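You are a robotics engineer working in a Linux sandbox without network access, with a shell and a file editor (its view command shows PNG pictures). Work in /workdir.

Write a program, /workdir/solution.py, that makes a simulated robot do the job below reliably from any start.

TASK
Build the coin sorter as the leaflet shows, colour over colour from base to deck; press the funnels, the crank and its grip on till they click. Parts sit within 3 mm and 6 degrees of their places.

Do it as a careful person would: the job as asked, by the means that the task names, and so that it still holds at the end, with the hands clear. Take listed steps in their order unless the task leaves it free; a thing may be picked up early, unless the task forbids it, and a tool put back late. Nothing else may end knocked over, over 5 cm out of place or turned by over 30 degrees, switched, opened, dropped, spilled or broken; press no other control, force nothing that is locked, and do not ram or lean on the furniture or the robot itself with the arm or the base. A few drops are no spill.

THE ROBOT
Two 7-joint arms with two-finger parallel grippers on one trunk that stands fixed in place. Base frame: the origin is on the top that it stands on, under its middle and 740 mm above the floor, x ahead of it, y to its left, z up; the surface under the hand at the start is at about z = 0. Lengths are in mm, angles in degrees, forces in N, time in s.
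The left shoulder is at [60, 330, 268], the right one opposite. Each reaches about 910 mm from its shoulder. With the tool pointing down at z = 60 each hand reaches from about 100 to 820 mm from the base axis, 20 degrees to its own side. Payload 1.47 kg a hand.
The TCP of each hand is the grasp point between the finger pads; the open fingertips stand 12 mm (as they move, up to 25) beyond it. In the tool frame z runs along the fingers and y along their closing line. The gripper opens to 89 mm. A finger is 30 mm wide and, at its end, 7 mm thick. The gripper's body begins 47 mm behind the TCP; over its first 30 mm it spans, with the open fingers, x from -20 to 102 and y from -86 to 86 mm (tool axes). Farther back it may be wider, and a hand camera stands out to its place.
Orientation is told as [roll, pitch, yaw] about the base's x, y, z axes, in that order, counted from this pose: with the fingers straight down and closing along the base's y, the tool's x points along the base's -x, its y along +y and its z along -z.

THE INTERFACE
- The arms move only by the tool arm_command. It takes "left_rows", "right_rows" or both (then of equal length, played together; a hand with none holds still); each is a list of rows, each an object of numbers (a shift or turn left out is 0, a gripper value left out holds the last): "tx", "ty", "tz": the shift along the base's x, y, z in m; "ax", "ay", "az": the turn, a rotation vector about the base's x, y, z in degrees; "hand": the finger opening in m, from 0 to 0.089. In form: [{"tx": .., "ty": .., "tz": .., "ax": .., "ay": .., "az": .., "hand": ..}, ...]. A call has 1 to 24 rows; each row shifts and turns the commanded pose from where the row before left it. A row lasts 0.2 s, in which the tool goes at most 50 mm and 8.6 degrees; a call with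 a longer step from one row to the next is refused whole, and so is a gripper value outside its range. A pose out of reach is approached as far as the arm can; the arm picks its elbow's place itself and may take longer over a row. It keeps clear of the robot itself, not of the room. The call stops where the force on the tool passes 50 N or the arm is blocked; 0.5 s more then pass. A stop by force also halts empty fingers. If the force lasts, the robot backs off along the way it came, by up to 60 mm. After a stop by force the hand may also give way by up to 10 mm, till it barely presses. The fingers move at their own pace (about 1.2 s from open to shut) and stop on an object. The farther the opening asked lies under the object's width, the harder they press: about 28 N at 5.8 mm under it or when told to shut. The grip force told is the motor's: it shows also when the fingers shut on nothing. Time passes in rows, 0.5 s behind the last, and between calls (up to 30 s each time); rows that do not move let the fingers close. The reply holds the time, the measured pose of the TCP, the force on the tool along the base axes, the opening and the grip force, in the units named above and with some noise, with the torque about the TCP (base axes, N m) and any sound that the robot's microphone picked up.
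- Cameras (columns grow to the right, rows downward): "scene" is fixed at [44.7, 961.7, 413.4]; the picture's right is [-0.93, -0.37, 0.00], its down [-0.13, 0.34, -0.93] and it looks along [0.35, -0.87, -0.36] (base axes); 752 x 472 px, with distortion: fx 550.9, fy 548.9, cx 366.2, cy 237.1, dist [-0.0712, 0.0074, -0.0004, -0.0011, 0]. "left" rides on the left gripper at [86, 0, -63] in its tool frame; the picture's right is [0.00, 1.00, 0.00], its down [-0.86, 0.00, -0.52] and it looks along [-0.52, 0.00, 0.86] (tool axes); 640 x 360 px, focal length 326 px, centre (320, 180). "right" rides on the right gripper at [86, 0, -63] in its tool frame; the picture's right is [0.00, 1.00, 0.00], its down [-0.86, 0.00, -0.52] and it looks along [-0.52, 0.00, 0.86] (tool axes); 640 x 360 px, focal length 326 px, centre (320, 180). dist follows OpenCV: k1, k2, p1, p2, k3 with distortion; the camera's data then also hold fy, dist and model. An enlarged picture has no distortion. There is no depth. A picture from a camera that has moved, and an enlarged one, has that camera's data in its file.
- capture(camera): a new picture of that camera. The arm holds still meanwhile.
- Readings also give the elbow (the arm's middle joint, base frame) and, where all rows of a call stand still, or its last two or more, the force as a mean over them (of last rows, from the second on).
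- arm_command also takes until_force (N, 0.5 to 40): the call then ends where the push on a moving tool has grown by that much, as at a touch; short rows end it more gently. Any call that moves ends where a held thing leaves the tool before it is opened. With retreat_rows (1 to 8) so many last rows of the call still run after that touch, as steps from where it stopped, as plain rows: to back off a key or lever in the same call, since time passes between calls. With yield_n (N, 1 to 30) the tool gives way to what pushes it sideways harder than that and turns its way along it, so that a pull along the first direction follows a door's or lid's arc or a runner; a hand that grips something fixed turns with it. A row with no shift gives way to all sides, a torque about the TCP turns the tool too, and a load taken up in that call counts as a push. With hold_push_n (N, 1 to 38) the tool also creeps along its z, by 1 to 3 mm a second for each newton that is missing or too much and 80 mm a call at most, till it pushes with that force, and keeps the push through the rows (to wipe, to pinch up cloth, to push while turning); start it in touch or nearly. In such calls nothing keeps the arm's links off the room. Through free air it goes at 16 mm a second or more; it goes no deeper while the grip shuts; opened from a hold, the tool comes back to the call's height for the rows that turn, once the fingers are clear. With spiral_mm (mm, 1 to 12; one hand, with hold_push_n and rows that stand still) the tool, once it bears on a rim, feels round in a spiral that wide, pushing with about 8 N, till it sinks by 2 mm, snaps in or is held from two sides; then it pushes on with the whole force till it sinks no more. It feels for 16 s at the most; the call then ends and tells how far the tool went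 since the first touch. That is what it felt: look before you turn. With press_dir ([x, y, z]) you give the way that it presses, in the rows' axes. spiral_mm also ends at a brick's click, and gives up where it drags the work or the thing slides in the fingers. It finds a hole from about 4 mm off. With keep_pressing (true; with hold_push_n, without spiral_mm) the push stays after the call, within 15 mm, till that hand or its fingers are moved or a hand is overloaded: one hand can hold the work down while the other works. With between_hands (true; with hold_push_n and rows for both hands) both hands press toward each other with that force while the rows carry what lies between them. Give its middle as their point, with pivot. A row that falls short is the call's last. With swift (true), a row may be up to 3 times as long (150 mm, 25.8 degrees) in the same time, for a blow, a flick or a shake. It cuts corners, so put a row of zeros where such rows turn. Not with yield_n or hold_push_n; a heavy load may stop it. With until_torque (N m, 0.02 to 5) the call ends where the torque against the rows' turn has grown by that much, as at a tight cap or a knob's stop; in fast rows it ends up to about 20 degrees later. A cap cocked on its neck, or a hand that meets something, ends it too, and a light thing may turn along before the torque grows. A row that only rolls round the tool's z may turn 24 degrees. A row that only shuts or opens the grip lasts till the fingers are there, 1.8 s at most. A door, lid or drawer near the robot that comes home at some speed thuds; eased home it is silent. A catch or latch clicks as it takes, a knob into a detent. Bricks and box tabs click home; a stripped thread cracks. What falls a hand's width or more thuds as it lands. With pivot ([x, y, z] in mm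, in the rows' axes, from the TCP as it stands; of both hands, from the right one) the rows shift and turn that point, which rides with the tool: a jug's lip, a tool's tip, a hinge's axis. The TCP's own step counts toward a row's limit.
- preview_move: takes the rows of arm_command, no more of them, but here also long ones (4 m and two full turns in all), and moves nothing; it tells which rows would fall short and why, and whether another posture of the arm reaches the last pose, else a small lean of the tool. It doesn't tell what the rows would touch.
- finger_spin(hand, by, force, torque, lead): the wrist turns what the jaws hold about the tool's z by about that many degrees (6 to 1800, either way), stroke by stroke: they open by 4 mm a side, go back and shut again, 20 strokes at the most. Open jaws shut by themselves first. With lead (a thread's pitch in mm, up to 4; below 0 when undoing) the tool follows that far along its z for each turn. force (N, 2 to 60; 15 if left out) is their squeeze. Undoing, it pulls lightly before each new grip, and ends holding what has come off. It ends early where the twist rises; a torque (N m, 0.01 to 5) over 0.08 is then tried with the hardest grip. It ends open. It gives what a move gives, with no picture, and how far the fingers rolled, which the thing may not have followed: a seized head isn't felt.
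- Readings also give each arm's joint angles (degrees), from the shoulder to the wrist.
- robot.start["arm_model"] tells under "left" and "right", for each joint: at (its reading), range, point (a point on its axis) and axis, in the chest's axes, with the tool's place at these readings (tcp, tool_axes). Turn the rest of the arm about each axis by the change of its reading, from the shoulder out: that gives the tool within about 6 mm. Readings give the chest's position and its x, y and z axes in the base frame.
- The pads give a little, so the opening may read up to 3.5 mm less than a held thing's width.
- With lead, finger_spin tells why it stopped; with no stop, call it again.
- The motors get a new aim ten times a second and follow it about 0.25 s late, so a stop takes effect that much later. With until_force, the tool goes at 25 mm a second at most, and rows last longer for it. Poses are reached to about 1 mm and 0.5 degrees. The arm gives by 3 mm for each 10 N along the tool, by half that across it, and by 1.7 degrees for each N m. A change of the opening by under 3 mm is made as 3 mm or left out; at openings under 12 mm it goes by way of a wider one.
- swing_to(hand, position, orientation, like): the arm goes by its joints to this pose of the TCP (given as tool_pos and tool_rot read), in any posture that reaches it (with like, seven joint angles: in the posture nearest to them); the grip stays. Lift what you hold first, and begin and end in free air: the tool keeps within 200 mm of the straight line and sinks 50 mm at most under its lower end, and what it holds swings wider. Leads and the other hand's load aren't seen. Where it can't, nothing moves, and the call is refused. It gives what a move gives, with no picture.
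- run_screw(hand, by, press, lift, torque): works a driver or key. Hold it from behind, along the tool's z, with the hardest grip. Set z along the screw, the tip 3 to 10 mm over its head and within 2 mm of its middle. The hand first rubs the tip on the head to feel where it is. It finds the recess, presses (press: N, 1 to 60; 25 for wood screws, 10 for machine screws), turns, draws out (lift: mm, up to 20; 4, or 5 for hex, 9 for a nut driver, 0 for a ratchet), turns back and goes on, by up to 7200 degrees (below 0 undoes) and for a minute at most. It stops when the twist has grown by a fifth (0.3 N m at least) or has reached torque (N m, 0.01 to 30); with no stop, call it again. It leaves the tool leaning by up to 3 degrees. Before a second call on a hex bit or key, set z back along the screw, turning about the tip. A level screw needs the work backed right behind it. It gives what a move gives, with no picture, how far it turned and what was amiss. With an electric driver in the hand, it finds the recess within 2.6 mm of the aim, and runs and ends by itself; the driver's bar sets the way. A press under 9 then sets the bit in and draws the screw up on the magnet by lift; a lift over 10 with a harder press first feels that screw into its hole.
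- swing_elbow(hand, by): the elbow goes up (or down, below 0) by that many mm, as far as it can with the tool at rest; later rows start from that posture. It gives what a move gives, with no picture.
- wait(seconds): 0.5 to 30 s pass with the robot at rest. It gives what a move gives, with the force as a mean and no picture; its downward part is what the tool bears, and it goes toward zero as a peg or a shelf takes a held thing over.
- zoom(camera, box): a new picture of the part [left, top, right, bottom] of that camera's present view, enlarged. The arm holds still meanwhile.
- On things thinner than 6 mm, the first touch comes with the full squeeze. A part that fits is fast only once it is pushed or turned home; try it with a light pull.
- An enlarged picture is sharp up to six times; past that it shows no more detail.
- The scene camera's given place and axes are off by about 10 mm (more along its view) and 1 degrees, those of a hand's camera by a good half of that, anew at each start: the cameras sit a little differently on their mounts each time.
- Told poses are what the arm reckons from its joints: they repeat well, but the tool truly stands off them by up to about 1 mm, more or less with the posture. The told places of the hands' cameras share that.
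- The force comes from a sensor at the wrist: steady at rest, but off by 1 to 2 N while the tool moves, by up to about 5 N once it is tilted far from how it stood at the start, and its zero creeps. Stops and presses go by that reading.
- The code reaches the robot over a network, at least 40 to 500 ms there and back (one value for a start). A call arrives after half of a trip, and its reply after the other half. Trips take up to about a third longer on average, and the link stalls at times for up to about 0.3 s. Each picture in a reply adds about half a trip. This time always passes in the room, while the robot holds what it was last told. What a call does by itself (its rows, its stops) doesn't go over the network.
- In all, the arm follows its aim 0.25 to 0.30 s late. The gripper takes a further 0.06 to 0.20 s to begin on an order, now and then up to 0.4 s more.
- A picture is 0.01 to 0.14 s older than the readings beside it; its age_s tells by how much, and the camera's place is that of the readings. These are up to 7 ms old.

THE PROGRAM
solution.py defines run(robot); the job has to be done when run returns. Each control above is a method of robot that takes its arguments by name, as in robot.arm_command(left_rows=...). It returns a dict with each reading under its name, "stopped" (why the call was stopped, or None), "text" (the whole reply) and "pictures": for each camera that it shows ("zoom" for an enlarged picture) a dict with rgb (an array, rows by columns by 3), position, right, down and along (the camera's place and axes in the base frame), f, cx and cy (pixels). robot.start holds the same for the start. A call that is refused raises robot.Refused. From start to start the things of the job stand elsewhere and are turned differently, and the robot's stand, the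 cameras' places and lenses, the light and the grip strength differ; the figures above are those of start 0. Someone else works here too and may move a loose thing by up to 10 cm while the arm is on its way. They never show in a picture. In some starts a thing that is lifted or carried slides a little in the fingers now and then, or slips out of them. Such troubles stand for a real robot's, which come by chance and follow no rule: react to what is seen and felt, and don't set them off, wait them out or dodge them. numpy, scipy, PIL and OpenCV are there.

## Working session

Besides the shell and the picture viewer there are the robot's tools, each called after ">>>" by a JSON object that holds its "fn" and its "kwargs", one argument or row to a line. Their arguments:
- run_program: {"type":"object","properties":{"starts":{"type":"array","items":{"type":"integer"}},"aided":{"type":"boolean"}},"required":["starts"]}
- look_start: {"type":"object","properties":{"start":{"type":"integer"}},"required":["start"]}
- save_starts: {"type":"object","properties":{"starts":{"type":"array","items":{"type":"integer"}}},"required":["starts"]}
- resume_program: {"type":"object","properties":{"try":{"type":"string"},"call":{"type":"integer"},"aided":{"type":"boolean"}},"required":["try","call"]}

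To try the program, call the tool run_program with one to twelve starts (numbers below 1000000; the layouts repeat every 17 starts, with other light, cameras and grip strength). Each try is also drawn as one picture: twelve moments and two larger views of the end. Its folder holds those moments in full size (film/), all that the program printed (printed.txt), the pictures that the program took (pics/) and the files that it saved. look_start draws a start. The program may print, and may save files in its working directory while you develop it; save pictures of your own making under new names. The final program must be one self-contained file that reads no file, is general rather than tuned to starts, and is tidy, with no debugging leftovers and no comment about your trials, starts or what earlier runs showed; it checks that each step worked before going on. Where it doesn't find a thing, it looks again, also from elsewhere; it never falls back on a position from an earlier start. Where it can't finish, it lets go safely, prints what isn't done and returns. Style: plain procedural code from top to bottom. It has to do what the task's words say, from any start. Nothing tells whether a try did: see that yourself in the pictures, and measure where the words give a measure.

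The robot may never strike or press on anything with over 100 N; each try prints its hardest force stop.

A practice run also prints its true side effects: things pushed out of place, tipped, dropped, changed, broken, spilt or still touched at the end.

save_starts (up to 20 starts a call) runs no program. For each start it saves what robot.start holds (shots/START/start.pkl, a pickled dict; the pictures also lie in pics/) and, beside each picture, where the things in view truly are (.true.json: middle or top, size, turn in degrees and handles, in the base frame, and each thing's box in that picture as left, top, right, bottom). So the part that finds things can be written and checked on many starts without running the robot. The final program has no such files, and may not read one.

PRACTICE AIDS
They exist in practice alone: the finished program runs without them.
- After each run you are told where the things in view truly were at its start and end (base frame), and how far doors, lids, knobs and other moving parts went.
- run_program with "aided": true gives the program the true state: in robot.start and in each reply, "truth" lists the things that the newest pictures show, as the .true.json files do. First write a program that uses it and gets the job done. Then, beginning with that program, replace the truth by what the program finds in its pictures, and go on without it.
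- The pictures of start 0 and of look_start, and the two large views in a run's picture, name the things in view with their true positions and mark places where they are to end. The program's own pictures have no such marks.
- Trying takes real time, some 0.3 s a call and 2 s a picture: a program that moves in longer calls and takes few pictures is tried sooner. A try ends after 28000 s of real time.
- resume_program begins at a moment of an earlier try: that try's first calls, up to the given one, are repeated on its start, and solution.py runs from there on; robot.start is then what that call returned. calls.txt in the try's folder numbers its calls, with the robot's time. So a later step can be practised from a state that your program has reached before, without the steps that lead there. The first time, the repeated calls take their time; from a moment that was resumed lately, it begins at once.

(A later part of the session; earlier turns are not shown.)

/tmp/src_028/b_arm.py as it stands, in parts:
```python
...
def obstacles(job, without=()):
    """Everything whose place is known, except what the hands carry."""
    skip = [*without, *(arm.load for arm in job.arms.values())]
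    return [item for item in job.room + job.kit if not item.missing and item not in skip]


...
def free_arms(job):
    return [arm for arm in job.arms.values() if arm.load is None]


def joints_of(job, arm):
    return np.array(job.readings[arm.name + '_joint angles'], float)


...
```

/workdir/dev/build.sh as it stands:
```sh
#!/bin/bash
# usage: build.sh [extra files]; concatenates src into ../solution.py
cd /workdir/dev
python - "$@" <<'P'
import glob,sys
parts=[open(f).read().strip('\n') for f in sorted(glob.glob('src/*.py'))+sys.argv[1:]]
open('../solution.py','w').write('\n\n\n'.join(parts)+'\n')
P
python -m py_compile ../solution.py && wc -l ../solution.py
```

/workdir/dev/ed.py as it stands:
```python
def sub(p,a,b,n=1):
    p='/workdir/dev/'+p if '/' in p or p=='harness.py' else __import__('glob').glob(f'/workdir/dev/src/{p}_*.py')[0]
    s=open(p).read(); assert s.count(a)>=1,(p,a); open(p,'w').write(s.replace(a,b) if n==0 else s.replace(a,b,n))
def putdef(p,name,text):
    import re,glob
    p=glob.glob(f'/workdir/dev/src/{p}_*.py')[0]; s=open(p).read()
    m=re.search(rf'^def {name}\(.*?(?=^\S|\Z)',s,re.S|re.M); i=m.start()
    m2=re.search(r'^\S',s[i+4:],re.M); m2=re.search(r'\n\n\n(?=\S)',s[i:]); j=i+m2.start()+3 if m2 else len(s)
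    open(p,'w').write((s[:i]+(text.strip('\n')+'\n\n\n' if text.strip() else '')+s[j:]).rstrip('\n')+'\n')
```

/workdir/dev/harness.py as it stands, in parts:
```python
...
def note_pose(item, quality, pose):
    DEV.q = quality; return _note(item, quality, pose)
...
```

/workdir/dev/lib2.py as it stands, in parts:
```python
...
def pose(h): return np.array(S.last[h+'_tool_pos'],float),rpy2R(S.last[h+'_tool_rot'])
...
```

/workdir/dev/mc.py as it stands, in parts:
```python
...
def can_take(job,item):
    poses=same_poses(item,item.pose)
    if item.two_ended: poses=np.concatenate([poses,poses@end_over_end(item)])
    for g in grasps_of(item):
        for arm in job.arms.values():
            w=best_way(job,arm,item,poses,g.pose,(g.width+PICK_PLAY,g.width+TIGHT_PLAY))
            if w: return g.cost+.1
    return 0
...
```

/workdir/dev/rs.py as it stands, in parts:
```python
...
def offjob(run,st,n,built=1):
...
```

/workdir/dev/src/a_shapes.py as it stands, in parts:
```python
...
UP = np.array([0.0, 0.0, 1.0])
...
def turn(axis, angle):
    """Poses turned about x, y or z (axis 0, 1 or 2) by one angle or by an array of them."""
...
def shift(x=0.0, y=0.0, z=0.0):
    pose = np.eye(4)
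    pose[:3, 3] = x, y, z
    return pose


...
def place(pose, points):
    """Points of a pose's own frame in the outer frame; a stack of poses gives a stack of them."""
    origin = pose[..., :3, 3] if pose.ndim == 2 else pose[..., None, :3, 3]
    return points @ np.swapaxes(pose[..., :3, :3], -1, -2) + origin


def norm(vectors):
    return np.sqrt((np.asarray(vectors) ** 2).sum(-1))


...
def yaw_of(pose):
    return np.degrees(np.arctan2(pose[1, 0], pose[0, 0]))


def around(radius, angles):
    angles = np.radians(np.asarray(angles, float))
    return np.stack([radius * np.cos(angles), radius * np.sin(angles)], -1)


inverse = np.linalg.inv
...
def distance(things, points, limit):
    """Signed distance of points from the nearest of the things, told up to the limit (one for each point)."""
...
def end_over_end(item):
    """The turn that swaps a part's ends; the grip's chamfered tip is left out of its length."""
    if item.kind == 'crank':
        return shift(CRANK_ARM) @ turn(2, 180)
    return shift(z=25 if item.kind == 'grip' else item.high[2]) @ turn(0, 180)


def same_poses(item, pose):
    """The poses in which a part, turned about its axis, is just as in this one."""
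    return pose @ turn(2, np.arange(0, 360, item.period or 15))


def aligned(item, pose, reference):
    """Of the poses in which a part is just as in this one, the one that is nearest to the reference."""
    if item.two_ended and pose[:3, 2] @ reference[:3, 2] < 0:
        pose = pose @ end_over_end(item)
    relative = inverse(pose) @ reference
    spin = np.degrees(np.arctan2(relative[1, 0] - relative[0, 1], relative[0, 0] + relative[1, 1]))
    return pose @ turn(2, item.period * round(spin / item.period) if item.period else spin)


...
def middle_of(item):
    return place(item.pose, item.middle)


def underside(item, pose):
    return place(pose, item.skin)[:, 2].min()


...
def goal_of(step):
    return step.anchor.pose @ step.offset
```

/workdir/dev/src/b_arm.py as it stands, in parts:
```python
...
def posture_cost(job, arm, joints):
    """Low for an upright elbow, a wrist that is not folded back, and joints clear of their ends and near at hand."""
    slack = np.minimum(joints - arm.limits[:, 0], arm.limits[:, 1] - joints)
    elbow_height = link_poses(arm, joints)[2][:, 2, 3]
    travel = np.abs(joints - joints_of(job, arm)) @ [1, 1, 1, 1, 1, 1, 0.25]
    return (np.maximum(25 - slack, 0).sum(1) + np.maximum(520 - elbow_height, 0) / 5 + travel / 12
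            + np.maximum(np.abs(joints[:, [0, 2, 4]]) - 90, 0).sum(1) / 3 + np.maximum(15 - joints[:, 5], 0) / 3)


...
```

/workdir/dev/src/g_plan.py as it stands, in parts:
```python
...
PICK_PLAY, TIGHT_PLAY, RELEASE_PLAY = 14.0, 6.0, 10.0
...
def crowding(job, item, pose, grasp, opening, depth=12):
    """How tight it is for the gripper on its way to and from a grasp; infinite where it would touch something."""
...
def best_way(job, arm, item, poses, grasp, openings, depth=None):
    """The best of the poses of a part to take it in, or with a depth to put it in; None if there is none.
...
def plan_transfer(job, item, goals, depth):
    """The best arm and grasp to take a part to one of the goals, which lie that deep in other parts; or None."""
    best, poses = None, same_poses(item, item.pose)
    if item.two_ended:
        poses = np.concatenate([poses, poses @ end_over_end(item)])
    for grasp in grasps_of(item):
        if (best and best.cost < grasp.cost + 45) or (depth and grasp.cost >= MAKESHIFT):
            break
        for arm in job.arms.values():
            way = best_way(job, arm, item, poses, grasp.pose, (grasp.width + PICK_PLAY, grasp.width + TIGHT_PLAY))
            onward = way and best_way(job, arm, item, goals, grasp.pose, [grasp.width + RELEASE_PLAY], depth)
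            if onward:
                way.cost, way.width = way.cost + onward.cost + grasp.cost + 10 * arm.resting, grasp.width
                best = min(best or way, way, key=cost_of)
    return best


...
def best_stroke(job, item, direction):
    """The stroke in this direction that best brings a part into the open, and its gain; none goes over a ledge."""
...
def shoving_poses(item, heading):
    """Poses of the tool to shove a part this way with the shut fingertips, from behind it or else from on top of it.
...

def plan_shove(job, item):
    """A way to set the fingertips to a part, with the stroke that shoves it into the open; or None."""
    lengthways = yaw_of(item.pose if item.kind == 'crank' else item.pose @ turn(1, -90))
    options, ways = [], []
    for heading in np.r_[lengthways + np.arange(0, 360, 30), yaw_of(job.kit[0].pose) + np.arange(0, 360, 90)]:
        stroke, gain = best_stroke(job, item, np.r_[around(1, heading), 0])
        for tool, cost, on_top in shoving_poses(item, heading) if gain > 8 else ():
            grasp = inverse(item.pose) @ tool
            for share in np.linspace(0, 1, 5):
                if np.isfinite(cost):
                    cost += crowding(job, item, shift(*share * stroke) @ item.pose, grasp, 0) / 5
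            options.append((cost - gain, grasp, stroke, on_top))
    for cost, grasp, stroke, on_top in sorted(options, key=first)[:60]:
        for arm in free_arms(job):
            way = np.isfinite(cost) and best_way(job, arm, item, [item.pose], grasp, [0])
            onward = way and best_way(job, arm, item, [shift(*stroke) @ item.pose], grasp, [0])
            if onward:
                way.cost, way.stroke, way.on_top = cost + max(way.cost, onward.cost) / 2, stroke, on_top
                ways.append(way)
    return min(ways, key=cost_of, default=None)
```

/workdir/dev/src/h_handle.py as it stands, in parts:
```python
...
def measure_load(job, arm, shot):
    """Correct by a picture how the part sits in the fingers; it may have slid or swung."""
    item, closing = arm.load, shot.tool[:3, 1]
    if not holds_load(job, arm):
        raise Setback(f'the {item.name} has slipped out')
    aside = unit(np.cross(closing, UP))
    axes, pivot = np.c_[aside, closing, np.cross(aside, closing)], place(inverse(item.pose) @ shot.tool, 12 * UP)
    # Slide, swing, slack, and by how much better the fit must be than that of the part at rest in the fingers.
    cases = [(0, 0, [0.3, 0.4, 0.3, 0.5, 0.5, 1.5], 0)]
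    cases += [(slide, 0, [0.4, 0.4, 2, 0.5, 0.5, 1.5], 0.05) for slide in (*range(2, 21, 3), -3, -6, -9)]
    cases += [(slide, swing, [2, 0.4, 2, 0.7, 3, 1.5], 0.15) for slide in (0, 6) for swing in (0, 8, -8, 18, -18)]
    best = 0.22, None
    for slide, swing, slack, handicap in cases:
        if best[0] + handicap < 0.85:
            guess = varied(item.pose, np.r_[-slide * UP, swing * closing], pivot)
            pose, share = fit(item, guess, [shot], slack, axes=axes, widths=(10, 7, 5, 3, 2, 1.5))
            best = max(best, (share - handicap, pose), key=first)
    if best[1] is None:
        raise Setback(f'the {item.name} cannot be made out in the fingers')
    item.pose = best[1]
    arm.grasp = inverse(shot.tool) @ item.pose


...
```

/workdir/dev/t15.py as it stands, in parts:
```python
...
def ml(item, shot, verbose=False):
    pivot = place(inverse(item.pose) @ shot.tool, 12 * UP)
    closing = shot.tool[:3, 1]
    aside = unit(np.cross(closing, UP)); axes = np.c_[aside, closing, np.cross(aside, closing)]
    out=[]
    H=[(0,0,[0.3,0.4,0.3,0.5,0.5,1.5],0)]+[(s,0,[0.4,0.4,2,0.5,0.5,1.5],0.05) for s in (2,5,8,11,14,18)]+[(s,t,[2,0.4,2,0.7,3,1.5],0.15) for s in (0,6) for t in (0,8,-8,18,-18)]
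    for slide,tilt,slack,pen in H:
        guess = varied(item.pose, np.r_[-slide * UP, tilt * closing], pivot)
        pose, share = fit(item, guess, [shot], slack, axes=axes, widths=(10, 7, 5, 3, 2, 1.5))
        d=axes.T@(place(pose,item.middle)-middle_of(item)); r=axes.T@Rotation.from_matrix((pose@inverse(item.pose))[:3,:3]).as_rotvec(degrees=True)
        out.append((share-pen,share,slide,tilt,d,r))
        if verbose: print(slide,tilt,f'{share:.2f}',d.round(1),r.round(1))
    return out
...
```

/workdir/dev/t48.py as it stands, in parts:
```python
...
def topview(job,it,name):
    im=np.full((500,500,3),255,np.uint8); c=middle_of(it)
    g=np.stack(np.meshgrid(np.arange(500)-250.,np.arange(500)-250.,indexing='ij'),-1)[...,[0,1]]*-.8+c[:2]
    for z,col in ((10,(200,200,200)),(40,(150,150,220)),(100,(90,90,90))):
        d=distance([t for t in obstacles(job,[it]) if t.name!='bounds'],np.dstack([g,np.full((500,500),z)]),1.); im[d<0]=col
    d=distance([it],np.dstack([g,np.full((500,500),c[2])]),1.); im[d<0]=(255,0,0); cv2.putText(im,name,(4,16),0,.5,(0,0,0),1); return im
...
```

```bash
cd /workdir; cut -c1-230 runs/032_start373/log.txt | head -70; cut -c1-230 runs/031_start373/log.txt | head -40
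```

```text
   0.0 #0    resume {'run': 28, 'start': 373, 'shot': 84, 'item': 12, 'time': 1017.7, 'at': [450, -100, 100], 'shove': 1} 1017.7
1019.4 #1    > locate pillar
1032.6 #10    check_loose_parts  = None ['pillar'] 
1032.6 #10    find pillar 1-2 (0.34,<[303.5  56.2  -1.2] z[ -5   2 100] a0.0>) [1s]
1032.6 #10    find pillar 1-2 (0.38,<[501.5 -12.4  -3.2] z[24 97  5] a165.8>) [19s]
1032.6 #10    find pillar 1-2 (0.30,<[525.9 151.9  28.7] z[   0 -100    0] a0.2>) [14s]
1032.6 #10    find pillar 1-2 (0.00,None) [0s]
1079.8 #21    inspect pillar = True shot4 q0.58 <[499.5 -16.8   9.3] z[28 96  0] a74.0> [8s]
1079.8 #21   locate pillar = True  [44s]
1079.8 #21   > shove pillar
1079.8 #21    plan_shove pillar = plan right c61 tool <[486.1 -33.   29.2] z[-24  25 -94] a-136.0> q[ 18.  20.   5. 102.  18.  66. 150.] stroke [14.4 13.9  0. ] top False  [14s]
1126.6 #31   shove pillar = True  [14s]
1126.6 #31   > withdraw right
1131.2 #35   > fell_into_place pillar
1131.2 #35   fell_into_place pillar = False  
1131.2 #35   > locate pillar
1149.4 #47    check_loose_parts  = None ['pillar'] 
1149.4 #47    find pillar 5-6 (0.34,<[504.6  38.4  11.6] z[  0   0 100] a-10.8>) [1s]
1149.4 #47    find pillar 5-6 (0.39,<[519.8  -7.4  10.6] z[11 99  0] a173.7>) [21s]
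1149.4 #47    find pillar 5-6 (0.34,<[506.9   0.4  11.4] z[13 97 21] a172.4>) [19s]
1149.4 #47    find pillar 5-6 (0.00,None) [0s]
1191.5 #56    inspect pillar = True shot8 q0.57 <[514.1  -8.    8.8] z[14 99  2] a-97.8> [10s]
1191.5 #56   locate pillar = True  [53s]
1191.5 #56   > do_step pillar
1191.5 #56    plan_transfer pillar = None  
1191.5 #56   do_step pillar !! the pillar cannot be reached
1191.5 #56   > withdraw right
1202.2 #57   > do_step pillar
1202.2 #57    plan_transfer pillar = None  
1202.2 #57    > set_aside pillar
1202.2 #57     spare_places pillar = ([ 460. -360.    0.],[140. 120.   0.],[ 360. -360.    0.],[140. 120.   0.],[ 160. -180.    0.],[180.  60.   0.])  
1202.2 #57    set_aside pillar = False  
1202.2 #57    > shove pillar
1202.2 #57     plan_shove pillar = plan right c76 tool <[497.7 -29.   32.1] z[ -4  34 -94] a50.4> q[ 37.   9. -14. 120.  29.  49. -48.] stroke [12.3 15.8  0. ] top False  [11s]
1236.1 #65    shove pillar = True  [11s]
1236.1 #65    > locate pillar
1249.4 #75     check_loose_parts  = None ['pillar'] 
1249.4 #75     find pillar 9-10 (0.25,<[518.1 111.8   2.6] z[  0   0 100] a-1.2>) [1s]
1249.4 #75     find pillar 9-10 (0.52,<[528.1   3.9   9.1] z[  5 100   5] a176.8>) [19s]
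1249.4 #75     find pillar 9-10 (0.39,<[515.1   7.   33.2] z[  7 100   0] a176.3>) [22s]
1249.4 #75     find pillar 9-10 (0.00,None) [0s]
1292.0 #84     inspect pillar = False shot12 q0.34 <[528.1   3.9   9.1] z[  5 100   5] a-93.1> [10s]
1292.0 #84     find pillar 9-10 (0.25,<[518.1 111.8   2.6] z[  0   0 100] a-1.2>) [1s]
1292.0 #84     find pillar 9-10 (0.30,<[360.3   7.6   6.9] z[100   5   2] a92.8>) [18s]
1292.0 #84     find pillar 9-10 (0.39,<[515.1   7.   33.2] z[  7 100   0] a176.3>) [23s]
1292.0 #84     find pillar 9-10 (0.00,None) [0s]
1333.8 #93     inspect pillar = False shot14 q0.29 <[515.1   7.   33.2] z[  7 100   0] a-93.7> [20s]
1333.8 #93     find pillar 9-10 (0.25,<[518.1 111.8   2.6] z[  0   0 100] a-1.2>) [1s]
1333.8 #93     find pillar 9-10 (0.30,<[360.3   7.6   6.9] z[100   5   2] a92.8>) [19s]
1333.8 #93     find pillar 9-10 (0.26,<[350.6  16.6  21.9] z[100  -4   0] a88.0>) [22s]
1333.8 #93     find pillar 9-10 (0.00,None) [0s]
1414.5 #132    check_loose_parts  = None ['pillar'] 
1414.5 #132    find pillar 15-22 (0.36,<[681.9 322.7  -1.9] z[-9  9 99] a0.8>) [3s]
1414.5 #132    find pillar 15-22 (0.35,<[183.5 283.6  10.7] z[100   1   0] a90.4>) [108s]
1414.5 #132    find pillar 15-22 (0.19,<[387.6  23.4  28.6] z[98 -4 21] a87.6>) [27s]
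1414.5 #132    find pillar 15-22 (0.19,<[345.  558.6  29.8] z[  7 -98  21] a3.8>) [42s]
1457.9 #142    inspect pillar = False shot24 q0.21 <[681.9 322.7   0.4] z[-9  9 99] a-45.7> 
1457.9 #142    find pillar 15-22 (0.24,<[573.2 324.   -4.7] z[  0   0 100] a0.1>) [3s]
1457.9 #142    find pillar 15-22 (0.35,<[183.5 283.6  10.7] z[100   1   0] a90.4>) [113s]
1457.9 #142    find pillar 15-22 (0.19,<[387.6  23.4  28.6] z[98 -4 21] a87.6>) [26s]
1457.9 #142    find pillar 15-22 (0.19,<[345.  558.6  29.8] z[  7 -98  21] a3.8>) [42s]
1498.8 #150    inspect pillar = False shot26 q0.31 <[183.5 283.6  10.7] z[100   1   0] a-179.6> [3s]
1498.8 #150    find pillar 15-22 (0.24,<[573.2 324.   -4.7] z[  0   0 100] a0.1>) [3s]
1498.8 #150    find pillar 15-22 (0.25,<[510.5   8.7   5.6] z[ 4 97 22] a176.7>) [112s]
1498.8 #150    find pillar 15-22 (0.19,<[387.6  23.4  28.6] z[98 -4 21] a87.6>) [29s]
1498.8 #150    find pillar 15-22 (0.19,<[345.  558.6  29.8] z[  7 -98  21] a3.8>) [44s]
1579.7 #187    check_loose_parts  = None ['pillar'] 
1579.7 #187    find pillar 27-34 (0.36,<[652.4 347.5   0.4] z[  3  -5 100] a-0.8>) [4s]
1579.7 #187    find pillar 27-34 (0.27,<[522.7 110.   -7. ] z[-15 -95  28] a-9.4>) [131s]
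1579.7 #187    find pillar 27-34 (0.35,<[487.2 185.1  36.2] z[ 26 -97   0] a15.1>) [37s]
   0.0 #0    resume {'run': 28, 'start': 373, 'shot': 84, 'item': 12, 'time': 1017.7, 'at': [450, -100, 100]} 1017.7
1019.3 #1    > withdraw right
1020.7 #2    > fell_into_place pillar
1020.7 #2    fell_into_place pillar = False  
1020.7 #2    > locate pillar
1035.2 #11    check_loose_parts  = None ['pillar'] 
1035.2 #11    find pillar 1-2 (0.37,<[374.6   8.5   0.4] z[  3   2 100] a-15.3>) [1s]
1035.2 #11    find pillar 1-2 (0.40,<[503.4 -17.6   7.1] z[20 98 -5] a169.2>) [20s]
1035.2 #11    find pillar 1-2 (0.35,<[525.3  89.6   1.7] z[-20 -98   6] a-12.4>) [14s]
1035.2 #11    find pillar 1-2 (0.00,None) [0s]
1082.3 #22    inspect pillar = True shot4 q0.58 <[499.8 -16.6   9. ] z[27 96  0] a-105.9> [8s]
1082.3 #22   locate pillar = True  [45s]
1082.3 #22   > do_step pillar
1082.3 #22    plan_transfer pillar = None  
1082.3 #22   do_step pillar !! the pillar cannot be reached
1082.3 #22   > withdraw right
1091.2 #23   > do_step pillar
1091.2 #23    plan_transfer pillar = None  
1091.2 #23    > set_aside pillar
1091.2 #23     spare_places pillar = ([ 460. -360.    0.],[140. 120.   0.],[ 360. -360.    0.],[140. 120.   0.],[ 160. -180.    0.],[180.  60.   0.])  
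1091.2 #23     plan_transfer pillar = plan right c288 tool <[500.2 -15.2  31.6] z[ 14  48 -87] a-105.9> q[-14.  -1.  38. 136.  47.  33.  93.]  [6s]
1091.2 #23     plan_transfer pillar = plan right c115 tool <[ 460.  -324.7   30.8] z[  0 -71 -71] a-90.0> q[ 44.  16. -11. 119. -34.  77. 141.]  
1091.2 #23     plan_transfer pillar = plan right c212 tool <[ 435.1 -335.1   30.8] z[ 50 -50 -71] a-45.0> q[ -55.  -59.   82.  142. -153.  -36. -126.]  
1091.2 #23     plan_transfer pillar = plan right c133 tool <[ 483.  -337.    31.7] z[-35 -35 -87] a45.0> q[ 37.  28. -29.  94.  -4.  85. -36.]  
1091.2 #23     plan_transfer pillar = plan right c115 tool <[ 460.  -324.7   30.8] z[  0 -71 -71] a-90.0> q[ 44.  16. -11. 119. -34.  77. 141.]  
1091.2 #23     plan_transfer pillar = plan right c212 tool <[ 435.1 -335.1   30.8] z[ 50 -50 -71] a-45.0> q[ -55.  -59.   82.  142. -153.  -36. -126.]  
1091.2 #23     plan_transfer pillar = plan right c133 tool <[ 483.  -337.    31.7] z[-35 -35 -87] a45.0> q[ 37.  28. -29.  94.  -4.  85. -36.]  
1091.2 #23     plan_transfer pillar = plan left c138 tool <[140.   92.   30.5] z[  0  26 -97] a-90.0> q[ 86. -20.  -9. 146.  -7.  68.  -9.]  
1091.2 #23     plan_transfer pillar = plan left c113 tool <[163.   97.   31.7] z[-35  35 -87] a-45.0> q[ 85.   2. -28. 126.   7.  82.   9.]  [2s]
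1091.2 #23     plan_transfer pillar = plan right c113 tool <[175.3 120.   30.8] z[-71   0 -71] a180.0> q[  40.   35.   12.   90.   27.   87. -138.]  [2s]
1091.2 #23     plan_transfer pillar = plan right c176 tool <[163.  143.   31.7] z[-35 -35 -87] a45.0> q[65. 44.  5. 64.  9. 99. 24.]  [3s]
1091.2 #23     plan_transfer pillar = plan left c138 tool <[140.   92.   30.5] z[  0  26 -97] a-90.0> q[ 86. -20.  -9. 146.  -7.  68.  -9.]  
1091.2 #23     plan_transfer pillar = plan left c113 tool <[163.   97.   31.7] z[-35  35 -87] a-45.0> q[ 85.   2. -28. 126.   7.  82.   9.]  [2s]
1091.2 #23     plan_transfer pillar = plan right c113 tool <[175.3 120.   30.8] z[-71   0 -71] a-180.0> q[  40.   35.   12.   90.   27.   87. -138.]  [3s]
1091.2 #23     plan_transfer pillar = plan right c176 tool <[163.  143.   31.7] z[-35 -35 -87] a45.0> q[65. 44.  5. 64.  9. 99. 24.]  [3s]
1091.2 #23     plan_transfer pillar = plan right c120 tool <[ 360.  -324.7   30.8] z[  0 -71 -71] a-90.0> q[ 27.   3.  15. 135. -33.  79. 150.]  
1091.2 #23     plan_transfer pillar = plan right c137 tool <[ 392.5 -360.    31.7] z[-50   0 -87] a-0.0> q[ 31.  21. -39. 106.   8.  88. -12.]  
1091.2 #23     plan_transfer pillar = plan right c119 tool <[ 384.9 -335.1   30.8] z[-50 -50 -71] a-135.0> q[ 48.  31. -33. 100.  -6.  93. 150.]  
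1091.2 #23     plan_transfer pillar = plan right c120 tool <[ 360.  -324.7   30.8] z[  0 -71 -71] a-90.0> q[ 27.   3.  15. 135. -33.  79. 150.]  
1091.2 #23     plan_transfer pillar = plan right c137 tool <[ 392.5 -360.    31.7] z[-50   0 -87] a-0.0> q[ 31.  21. -39. 106.   8.  88. -12.]  
```

View /workdir/runs/032_start373/film.png

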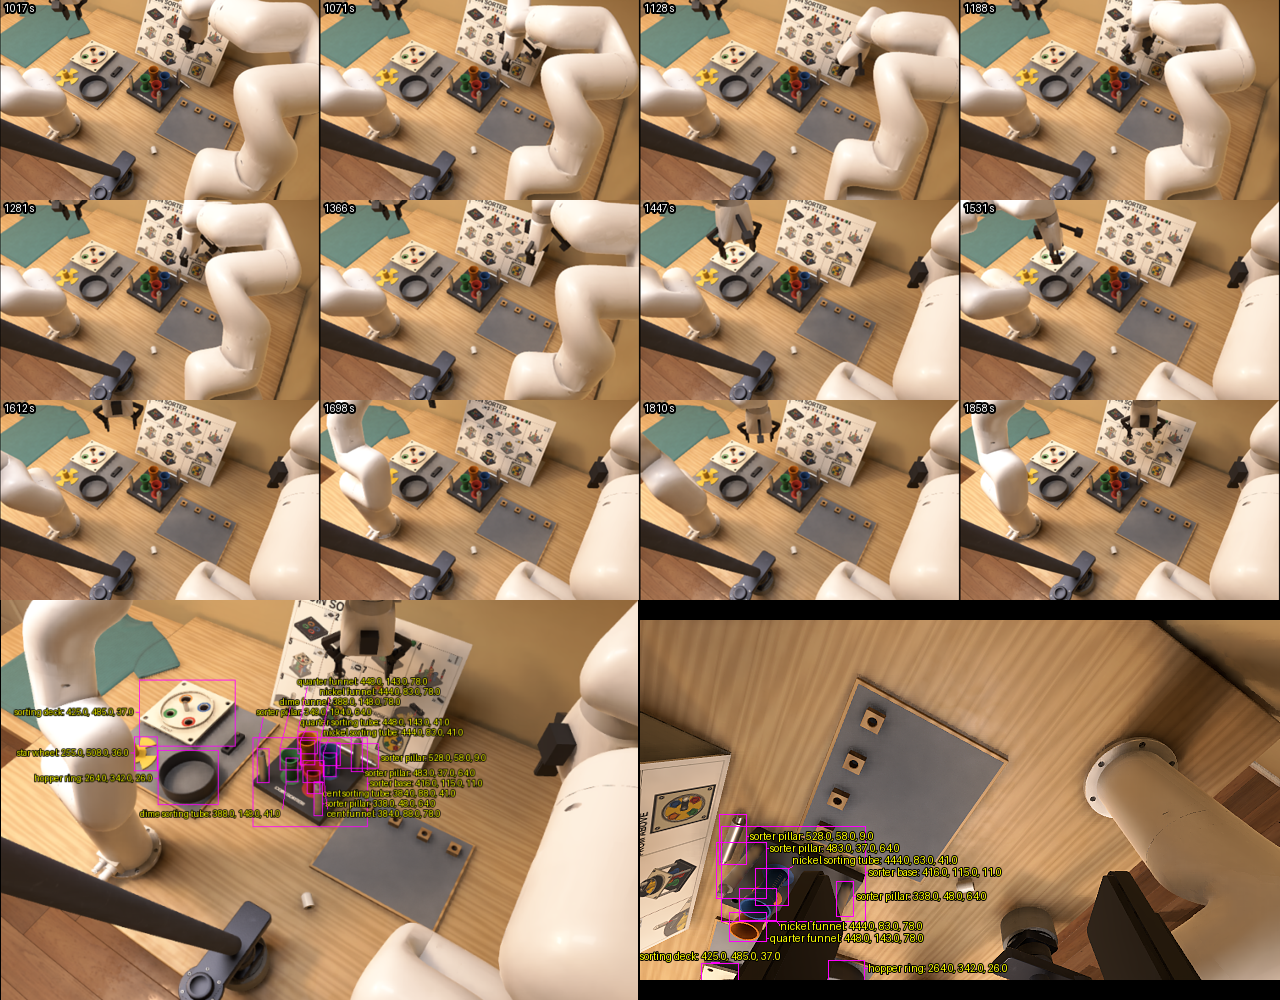

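```bash
cd /workdir; cut -c1-200 runs/032_start373/log.txt | sed -n 70,140p | grep -v "find pillar"; cat dev/rs.py; cat dev/t48.py
```

```text
1621.0 #196    inspect pillar = False shot36 q0.29 <[652.4 347.5   0.4] z[  3  -5 100] a125.4> [3s]
1665.1 #206    inspect pillar = False shot38 q0.18 <[561.1 645.3   3.8] z[-6 11 99] a-60.0> [4s]
1709.6 #217    inspect pillar = False shot40 q0.16 <[487.2 185.1  36.2] z[ 26 -97   0] a-74.9> [4s]
1709.6 #217   locate pillar = False  [1364s]
1709.6 #217  do_step pillar !! the pillar is not to be found
1709.6 #217  > withdraw left
1713.2 #218  > fell_into_place pillar
1721.5 #225   measure_anchor base = True 0.85 <[415.8 116.   -0.4] z[  0   0 100] a-94.3> 
1721.5 #225   sits_right pillar (shot41,shot42) = False q0.15 off [-0.8 -0.4 -0.8] (1.24,0.00) 
1721.5 #225  fell_into_place pillar = False  
1721.5 #225  > locate pillar
1735.0 #234   check_loose_parts  = None ['pillar'] 
1777.6 #243   inspect pillar = False shot46 q0.18 <[341.8 394.5  19.8] z[100  -2   5] a178.9> [3s]
1822.5 #254   inspect pillar = True shot48 q0.68 <[524.    3.7   9. ] z[  7 100   0] a-93.8> [7s]
1822.5 #254  locate pillar = True  [104s]
1822.5 #254  > do_step pillar
1822.5 #254   plan_transfer pillar = None  
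1822.5 #254   > set_aside pillar
1822.5 #254    spare_places pillar = ([ 460. -360.    0.],[140. 120.   0.],[ 360. -360.    0.],[140. 120.   0.],[ 160. -180.    0.],[180.  60.   0.])  
1822.5 #254   set_aside pillar = False  
1822.5 #254   > shove pillar
1822.5 #254    plan_shove pillar = None  
1822.5 #254   shove pillar = False  
1822.5 #254  do_step pillar !! the pillar cannot be reached
1822.5 #254  > withdraw left
1835.1 #257  > do_step pillar
1835.1 #257   plan_transfer pillar = None  
1835.1 #257   > set_aside pillar
1835.1 #257    spare_places pillar = ([ 460. -360.    0.],[140. 120.   0.],[ 360. -360.    0.],[140. 120.   0.],[ 160. -180.    0.],[180.  60.   0.])  
1835.1 #257   set_aside pillar = False  
1835.1 #257   > shove pillar
1835.1 #257    plan_shove pillar = None  
1835.1 #257   shove pillar = False  
1835.1 #257  do_step pillar !! the pillar cannot be reached
1835.1 #257  > withdraw left
1839.6 #258  > do_step pillar
1839.6 #258   plan_transfer pillar = None  
1839.6 #258   > set_aside pillar
1839.6 #258    spare_places pillar = ([ 460. -360.    0.],[140. 120.   0.],[ 360. -360.    0.],[140. 120.   0.],[ 160. -180.    0.],[180.  60.   0.])  
1839.6 #258   set_aside pillar = False  
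1839.6 #258   > shove pillar
1839.6 #258    plan_shove pillar = None  
1839.6 #258   shove pillar = False  
1839.6 #258  do_step pillar !! the pillar cannot be reached
1839.6 #258  > withdraw left
1844.2 #259  > do_step pillar
1844.2 #259   plan_transfer pillar = None  
1844.2 #259   > set_aside pillar
1844.2 #259    spare_places pillar = ([ 460. -360.    0.],[140. 120.   0.],[ 360. -360.    0.],[140. 120.   0.],[ 160. -180.    0.],[180.  60.   0.])  
1844.2 #259   set_aside pillar = False  
1844.2 #259   > shove pillar
1844.2 #259    plan_shove pillar = None  
1844.2 #259   shove pillar = False  
from dv import *
import glob as _g
def rundir(n,s=None):
    g=_g.glob(f'/workdir/runs/{int(n):03d}_start{"*" if s is None else s}'); return g[0]
def getshot(d,n):
    D=pickle.load(open(f'{d}/shot{n}.pkl','rb'))
    arm=Record(name=D['arm'],mount=D['mount'],gains=D['gains'],load=None,refused=[])
    kit=make_kit()
    for p,q in zip(kit,D['poses']): p.pose=q; p.missing=q is None
    room=make_room()
    for name,pose in D['room']:
        if name=='leaflet': L=make_leaflet(); L.pose=pose; L.missing=False; room.append(L)
    s=Record(arm=arm,rgb=cv2.imdecode(D['png'],1),tool=D['tool'],focal=D['focal'],centre=D['centre'],fingers=thing('fingers',finger_solids(D['opening']),D['tool']),layers={},kit=kit,room=room,n=n,D=D)
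    return s
def named(s,name): return next(p for p in s.kit if p.name==name)
def others(s,item): return [p for p in s.kit+s.room if p.pose is not None and p is not item and p.name!='bounds']
def offjob(run,st,n,built=1):
    d=rundir(run,st); last=getshot(d,n); S=[getshot(d,k) for k in range(1,9)]
    cal={}
    for k in range(19,max(n,45)+1)[::-1]:
        s=getshot(d,k); cal.setdefault(s.arm.name,s.arm)
    for k in range(46,100):
        if len(cal)==2 or not __import__('os').path.exists(f'{d}/shot{k}.pkl'): break
        s=getshot(d,k); cal.setdefault(s.arm.name,s.arm)
    for s in S: s.arm=cal[s.arm.name]
    start=pickle.load(open('/workdir/shots/0/start.pkl','rb'))
    room=[thing('leaflet',t.solids,t.pose) if t.name=='leaflet' else t for t in last.room]
    room+=[thing('holder', [lathe([(10, 0), (17, 0), (17, 21), (10, 21)])], p) for nm,p in last.D['room'] if nm=='holder']
    job=Record(readings=dict(start),room=room,kit=last.kit,built=last.kit[:built],steps=make_steps(last.kit),arms={n:make_arm(start,n) for n in HANDS},overview=S,refused=[],shunned=[],dice=np.random.default_rng(0))
    for arm in job.arms.values():
        spot = shift(330, 1.25 * arm.shoulder[1] + 90 * (arm.shoulder[1] < 0), 350)
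        arm.rest=min(filter(None,[best_posture(job, arm, [spot @ turn(2, yaw) @ FINGERS_DOWN]) for yaw in range(0, 360, 30)]), key=first)[1]
    return job
if __name__=='__main__':
    a=sys.argv[1:]; raw='-r' in a; a=[x for x in a if x!='-r']; d=rundir(*a[0].split(':')); ims=[]
    for n in a[1:]:
        s=getshot(d,int(n)); K=[p for p in s.kit if p.pose is not None]
        im=s.rgb.copy() if raw else cv2.resize(draw(s,K,things=K),None,fx=.5,fy=.5,interpolation=cv2.INTER_AREA)
        cv2.putText(im,n,(4,16),0,.5,(255,255,0),1); ims.append(im)
    mont(ims,'/tmp/v.png',2)
from mc import *
def topview(job,it,name):
    im=np.full((500,500,3),255,np.uint8); c=middle_of(it)
    g=np.stack(np.meshgrid(np.arange(500)-250.,np.arange(500)-250.,indexing='ij'),-1)[...,[0,1]]*-.8+c[:2]
    for z,col in ((10,(200,200,200)),(40,(150,150,220)),(100,(90,90,90))):
        d=distance([t for t in obstacles(job,[it]) if t.name!='bounds'],np.dstack([g,np.full((500,500),z)]),1.); im[d<0]=col
    d=distance([it],np.dstack([g,np.full((500,500),c[2])]),1.); im[d<0]=(255,0,0); cv2.putText(im,name,(4,16),0,.5,(0,0,0),1); return im
if __name__=='__main__':
  ims=[]
  for seed in (164,177,182):
    job,step,text=sample_case(seed); item=step.item; print(text); ims.append(topview(job,item,str(seed)))
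    lengthways = yaw_of(item.pose if item.kind == 'crank' else item.pose @ turn(1, -90))
    for heading in np.r_[lengthways + np.arange(0, 360, 30), yaw_of(job.kit[0].pose) + np.arange(0, 360, 90)]:
        stroke, gain = best_stroke(job, item, np.r_[around(1, heading), 0])
        if gain>0: print(round(heading),norm(stroke).round(),round(gain),sum(np.isfinite(crowding(job,item,item.pose,inverse(item.pose)@t,0)) for t,_ in pushing_poses(item,heading)),end=' | ')
    print()
  cv2.imwrite('/tmp/v.png',np.hstack(ims)[...,::-1])
```

```bash
cd /workdir/dev; cat > t54.py <<'E'
from mc import *
from t48 import topview
job=offjob(28,373,84)
for s in job.steps[:11]: s.item.pose=goal_of(s); s.item.missing=False
step=job.steps[11]; item=step.item
print([ (s.item.name, middle_of(s.item).round()) for s in job.steps[8:12]], [(t.name,t.pose[:3,3].round(), round(yaw_of(t.pose))) for t in job.room if t.name=='leaflet'])
ims=[]
for at,z in (((524,3.7,9),(7,100,0)),((514.1,-8,8.8),(14,99,0)),((499.5,-16.8,9.3),(28,96,0))):
    a=np.degrees(np.arctan2(z[1],z[0])); item.missing=True; note_pose(item,1,shift(*at)@turn(2,a)@turn(1,90))
    ims.append(topview(job,item,str(at))); print(at,'take',can_take(job,item))
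    lengthways = yaw_of(item.pose if item.kind == 'crank' else item.pose @ turn(1, -90))
    for heading in np.r_[lengthways + np.arange(0, 360, 30), yaw_of(job.kit[0].pose) + np.arange(0, 360, 90)]:
        stroke, gain = best_stroke(job, item, np.r_[around(1, heading), 0])
        if gain>0:
            P=list(shoving_poses(item,heading))
            ok=[np.isfinite(crowding(job,item,item.pose,inverse(item.pose)@t,0)) for t,_,_ in P]
            ok2=[all(np.isfinite(crowding(job,item,shift(*s*stroke)@item.pose,inverse(item.pose)@t,0)) for s in np.linspace(0,1,5)) for (t,_,_),o in zip(P,ok) if o]
            print(round(heading),norm(stroke).round(),round(gain),sum(ok),sum(ok2),end=' | ')
    print()
cv2.imwrite('/tmp/v.png',np.hstack(ims)[...,::-1])
E
OMP_NUM_THREADS=1 python t54.py
```

```text
[('pillar', array([347., 194.,  64.])), ('pillar', array([337.,  49.,  64.])), ('pillar', array([482.,  38.,  64.])), ('pillar', array([ 406., -233.,   63.]))] [('leaflet', array([558., 121.,   4.]), 89)]
(524, 3.7, 9) take 0
266 110.0 8 24 0 | 296 10.0 5 1 1 | 326 10.0 3 0 0 | 386 10.0 1 48 35 | 416 10.0 3 65 50 | -94 110.0 9 24 0 | 
(514.1, -8, 8.8) take 0
262 110.0 49 19 0 | 292 20.0 28 1 1 | 322 10.0 26 0 0 | 352 10.0 26 3 3 | 382 10.0 23 69 58 | 412 10.0 16 87 65 | -94 110.0 46 23 0 | -4 10.0 25 3 3 | 
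(499.5, -16.8, 9.3) take 240.1
74 60.0 6 99 2 | 254 110.0 86 8 0 | 284 40.0 71 7 2 | 314 20.0 59 0 0 | 344 10.0 46 1 1 | 374 10.0 39 72 67 | 404 20.0 31 96 58 | -94 100.0 89 18 0 | -4 10.0 44 57 51 | 
```

View /tmp/v.png

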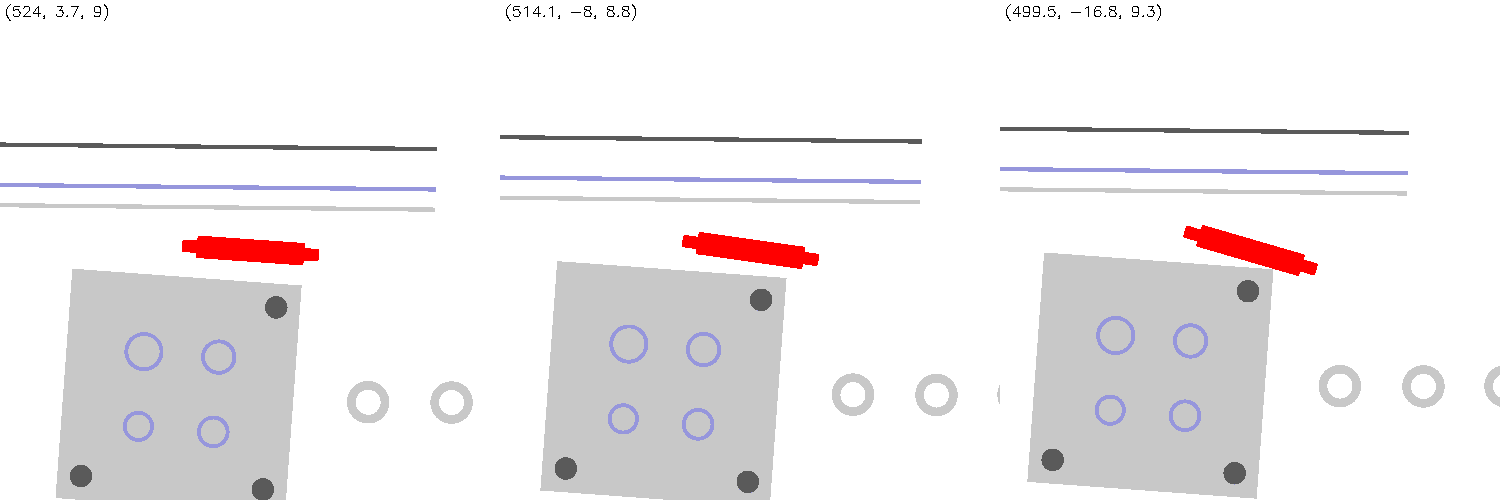

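```bash
cd /workdir/dev; cp -r src /tmp/src_032; python - <<'E'
from ed import *
putdef('g','best_stroke','''def lies_open(job, item, pose):
    """Whether the gripper has room for some grasp of a part in this pose."""
    return any(np.isfinite(crowding(job, item, turned, grasp.pose, grasp.width + PICK_PLAY))
               for grasp in grasps_of(item) for turned in alike_poses(item, pose) if (turned @ grasp.pose)[2, 2] < -0.4)


def stroke_gains(job, item, strokes):
    """How much each of some ever longer strokes brings a part into the open; none may go over a ledge."""
    things, skin = obstacles(job, [item]), place(item.pose, item.skin[::len(item.skin) // 80 + 1])
    points, ground = skin + strokes[:, None], underside(item, item.pose)
    shadows = points * (1, 1, 0) + ground * UP
    tightness = sum(np.exp(-distance(things, shadows + rise * UP, 100.0) / reach).mean(1)
                    for rise, reach in ((14, 12), (90, 30)))
    passable = distance(things, points + 3 * UP, 0.0).min(1) > -2.5
    borne = (ground < 15) | ((distance(things, shadows, 8.0) < 7).mean(1) > 0.7)
    strokes = strokes[:np.cumprod(passable & borne).sum()]
    opened = [k > 0 and lies_open(job, item, shift(*stroke) @ item.pose) for k, stroke in enumerate(strokes)]
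    return 300 * (tightness[0] - tightness[:len(strokes)]) + 150 * np.array(opened) - norm(strokes) / 4''')
putdef('g','plan_shove','''def plan_shove(job, item):
    """A way to set the fingertips to a part, with the stroke that shoves it into the open; or None."""
    lengthways = yaw_of(item.pose if item.kind == 'crank' else item.pose @ turn(1, -90))
    options, ways = [], []
    for heading in np.r_[lengthways + np.arange(0, 360, 30), yaw_of(job.kit[0].pose) + np.arange(0, 360, 90)]:
        strokes = np.outer([0, 10, 20, 35, 50, 70, 90], [*around(1, heading), 0])
        gains = stroke_gains(job, item, strokes)
        for tool, cost, on_top in shoving_poses(item, heading) if (gains > 8).any() else ():
            grasp, tightest = inverse(item.pose) @ tool, 0
            for stroke, gain in zip(strokes, gains):
                tightest = max(tightest, crowding(job, item, shift(*stroke) @ item.pose, grasp, 0))
                if not np.isfinite(tightest):
                    break
                if gain > 8:
                    options.append((cost + tightest - gain, grasp, stroke, on_top))
    for cost, grasp, stroke, on_top in sorted(options, key=first)[:80]:
        for arm in free_arms(job):
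            way = best_way(job, arm, item, [item.pose], grasp, [0])
            onward = way and best_way(job, arm, item, [shift(*stroke) @ item.pose], grasp, [0])
            if onward:
                way.cost, way.stroke, way.on_top = cost + max(way.cost, onward.cost) / 2, stroke, on_top
                ways.append(way)
    return min(ways, key=cost_of, default=None)''')
sub('g','''    best, poses = None, same_poses(item, item.pose)
    if item.two_ended:
        poses = np.concatenate([poses, poses @ end_over_end(item)])
''','''    best, poses = None, alike_poses(item, item.pose)
''')
sub('a','''def aligned(item''','''def alike_poses(item, pose):
    """The poses in which a part, turned about its axis or end over end, is just as in this one."""
    poses = same_poses(item, pose)
    return np.concatenate([poses, poses @ end_over_end(item)]) if item.two_ended else poses


def aligned(item''')
E
cat > t54.py <<'E'
from mc import *
job=offjob(28,373,84)
for s in job.steps[:11]: s.item.pose=goal_of(s); s.item.missing=False
step=job.steps[11]; item=step.item
for at,z in (((524,3.7,9),(7,100,0)),((514.1,-8,8.8),(14,99,0)),((515,60,9),(7,100,0)))[int(sys.argv[1])::2]:
    a=np.degrees(np.arctan2(z[1],z[0])); item.missing=True; note_pose(item,1,shift(*at)@turn(2,a)@turn(1,90))
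    for k in range(3):
        g=can_take(job,item); print(at,'take',g,flush=True)
        if g: break
        t=time.time(); w=plan_shove(job,item)
        if not w: print('none'); break
        print(w.arm.name,round(w.cost),w.stroke,w.on_top,(w.pose@w.grasp)[:3,2],round(time.time()-t)); item.pose=shift(*w.stroke)@item.pose
E
export OMP_NUM_THREADS=1; python t54.py 0 > /tmp/a0 2>&1 & python t54.py 1 > /tmp/a1 2>&1; wait; cat /tmp/a0 /tmp/a1; cat /tmp/hard.txt | cut -c1-300 | head -5
```

```text
(524, 3.7, 9) take 0
left -126 [ -6.28 -89.78   0.  ] False [-0.02 -0.34 -0.94] 24
(524, 3.7, 9) take 48.1
(515, 60, 9) take 0
left -55 [ -6.28 -89.78   0.  ] False [-0.02 -0.34 -0.94] 21
(515, 60, 9) take 58.6
(514.1, -8, 8.8) take 0
left -145 [ -5.12 -69.81   0.  ] False [-0.03 -0.34 -0.94] 26
(514.1, -8, 8.8) take 48.1
0,3,4,10,25,29,33,41,45,53,73,75,84,87,89,96,99,100,103,110,115,128,140,145,151,152,164,169,171,175,177,178,182,192,193,215,218,225,226,232,
```

```bash
cd /workdir/dev; export OMP_NUM_THREADS=1; H=$(cat /tmp/hard.txt); (timeout 560 python mc.py "[$H][0::2]" > /tmp/m0 2>&1 &) ; timeout 560 python mc.py "[$H][1::2]" > /tmp/m1 2>&1; sleep 5; cat /tmp/m0 /tmp/m1 | grep -E "push|FAIL|Error" | cut -c1-170; cat /tmp/m0 /tmp/m1 | wc -l
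```

```text
4 st364 pillar#11 on at [-67.  17.  30.] w[355.  43.] z[-0.1 -1.   0. ]  push50 TAKE36 66s
45 st370 grip#16 on at [ 27.  20. 132.] w[306.  63.] z[0. 0. 1.]  push20 TAKE180 97s
73 st359 crank#15 beside at [-60. 104.  18.] w[439. 218.] z[ 0.  -0.2  1. ]  push90 TAKE0 20s
99 st362 grip#16 on at [-17. -37. 128.] w[421.  28.] z[ 1. -0.  0.]  push10 TAKE172 76s
103 st368 pillar#8 beside at [103. -11.   9.] w[375.  41.] z[-1.  -0.2  0. ]  push90 TAKE48 25s
140 st369 pillar#10 on at [-75. -14.  30.] w[346. 201.] z[-1.   0.3  0. ]  push50 TAKE216 44s
41 st365 pillar#10 on at [ 42. -55.  30.] w[346. 197.] z[ 0.4 -0.9  0. ]  push20 TAKE228 62s
75 st362 pillar#10 beside at [ -9. 107.   9.] w[281.  -3.] z[-0.3  1.   0. ]  push90 TAKE48 27s
87 st362 pillar#9 on at [-72. -16.  30.] w[417. -30.] z[ 1. -0.  0.]  push90 TAKE36 37s
96 st358 crank#15 on at [  5.  30. 135.] w[287.   1.] z[-0.2 -0.1  1. ]  push35 TAKE0 15s
100 st364 crank#15 on at [ 76.  15. 135.] w[498.  51.] z[-0.1  0.2  1. ]  push50 TAKE16 31s
128 st369 pillar#11 beside at [-52. 109.   9.] w[468. 172.] z[-0.1  1.   0. ]  push90 TAKE48 23s
145 st359 pillar#8 beside at [  46. -104.    9.] w[247.  85.] z[-0.1  1.   0. ]  push90 TAKE60 24s
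152 st369 pillar#10 beside at [ 19. 110.   9.] w[465. 100.] z[0.1 1.  0. ]  push90 TAKE48 24s
178 st372 pillar#8 beside at [  -3. -109.    9.] w[354. 243.] z[ 1.  -0.1  0. ]  push90 TAKE72 24s
232 st364 pillar#10 on at [73. -3. 30.] w[496.  32.] z[-0.5  0.9  0. ]  push10 TAKE252 62s
32
```

```bash
cd /workdir/dev; ./build.sh; cd ..; python - <<'E'
import ast,re,builtins
src=open('solution.py').read(); t=ast.parse(src)
names=[n.id for n in ast.walk(t) if isinstance(n,ast.Name) and isinstance(n.ctx,ast.Load)]
defs=[]
for n in t.body:
    if isinstance(n,(ast.FunctionDef,ast.ClassDef)): defs.append(n.name)
    elif isinstance(n,ast.Assign): defs+=[x.id for tg in n.targets for x in ast.walk(tg) if isinstance(x,ast.Name)]
    elif isinstance(n,(ast.Import,ast.ImportFrom)): defs+=[a.asname or a.name for a in n.names]
print('unused',[d for d in defs if d not in names]); print('dups',[d for d in set(defs) if defs.count(d)>1])
for f in t.body:
    if isinstance(f,ast.FunctionDef):
        st={x.id for x in ast.walk(f) if isinstance(x,ast.Name) and isinstance(x.ctx,ast.Store)}|{a.arg for x in ast.walk(f) if isinstance(x,ast.arguments) for a in x.args+([x.vararg] if x.vararg else [])+([x.kwarg] if x.kwarg else [])}|{x.name for x in ast.walk(f) if isinstance(x,(ast.FunctionDef,ast.ExceptHandler)) and x.name}
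        ld={x.id for x in ast.walk(f) if isinstance(x,ast.Name) and isinstance(x.ctx,ast.Load)}
        u=st-ld-{'_',f.name}; m=ld-st-set(defs)-set(dir(builtins)); sh=(st-{f.name})&set(defs)
        if u or m or sh: print(f.name,'unused',u,'undefined',m,'shadow',sh)
print([i+1 for i,l in enumerate(src.split('\n')) if len(l)>120])
print(re.findall(r'.*(?:pickle|open\(|debug|trial|\bstart \d|truth).*',src))
E
cp -r dev/src /tmp/src_033
```

```text
2287 ../solution.py
unused ['run']
dups []
posture_cost unused set() undefined set() shadow {'travel'}
measure_load unused set() undefined set() shadow {'swing'}
[]
['def lies_open(job, item, pose):', '    opened = [k > 0 and lies_open(job, item, shift(*stroke) @ item.pose) for k, stroke in enumerate(strokes)]']
```

```bash
cd /workdir/dev; python - <<'E'
from ed import *
sub('b','    travel = np.abs(joints - joints_of(job, arm))','    remote = np.abs(joints - joints_of(job, arm))')
sub('b','/ 5 + travel / 12','/ 5 + remote / 12')
sub('h','''    cases += [(slide, swing, [2, 0.4, 2, 0.7, 3, 1.5], 0.15) for slide in (0, 6) for swing in (0, 8, -8, 18, -18)]''','''    cases += [(slide, tilt, [2, 0.4, 2, 0.7, 3, 1.5], 0.15) for slide in (0, 6) for tilt in (0, 8, -8, 18, -18)]''')
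sub('h','for slide, swing, slack, handicap in cases','for slide, tilt, slack, handicap in cases')
sub('h','np.r_[-slide * UP, swing * closing]','np.r_[-slide * UP, tilt * closing]')
sub('h','# Slide, swing, slack','# Slide, tilt, slack')
E
./build.sh harness.py; rm -rf /tmp/src_033; cp -r src /tmp/src_033
```

```text
2380 ../solution.py
```

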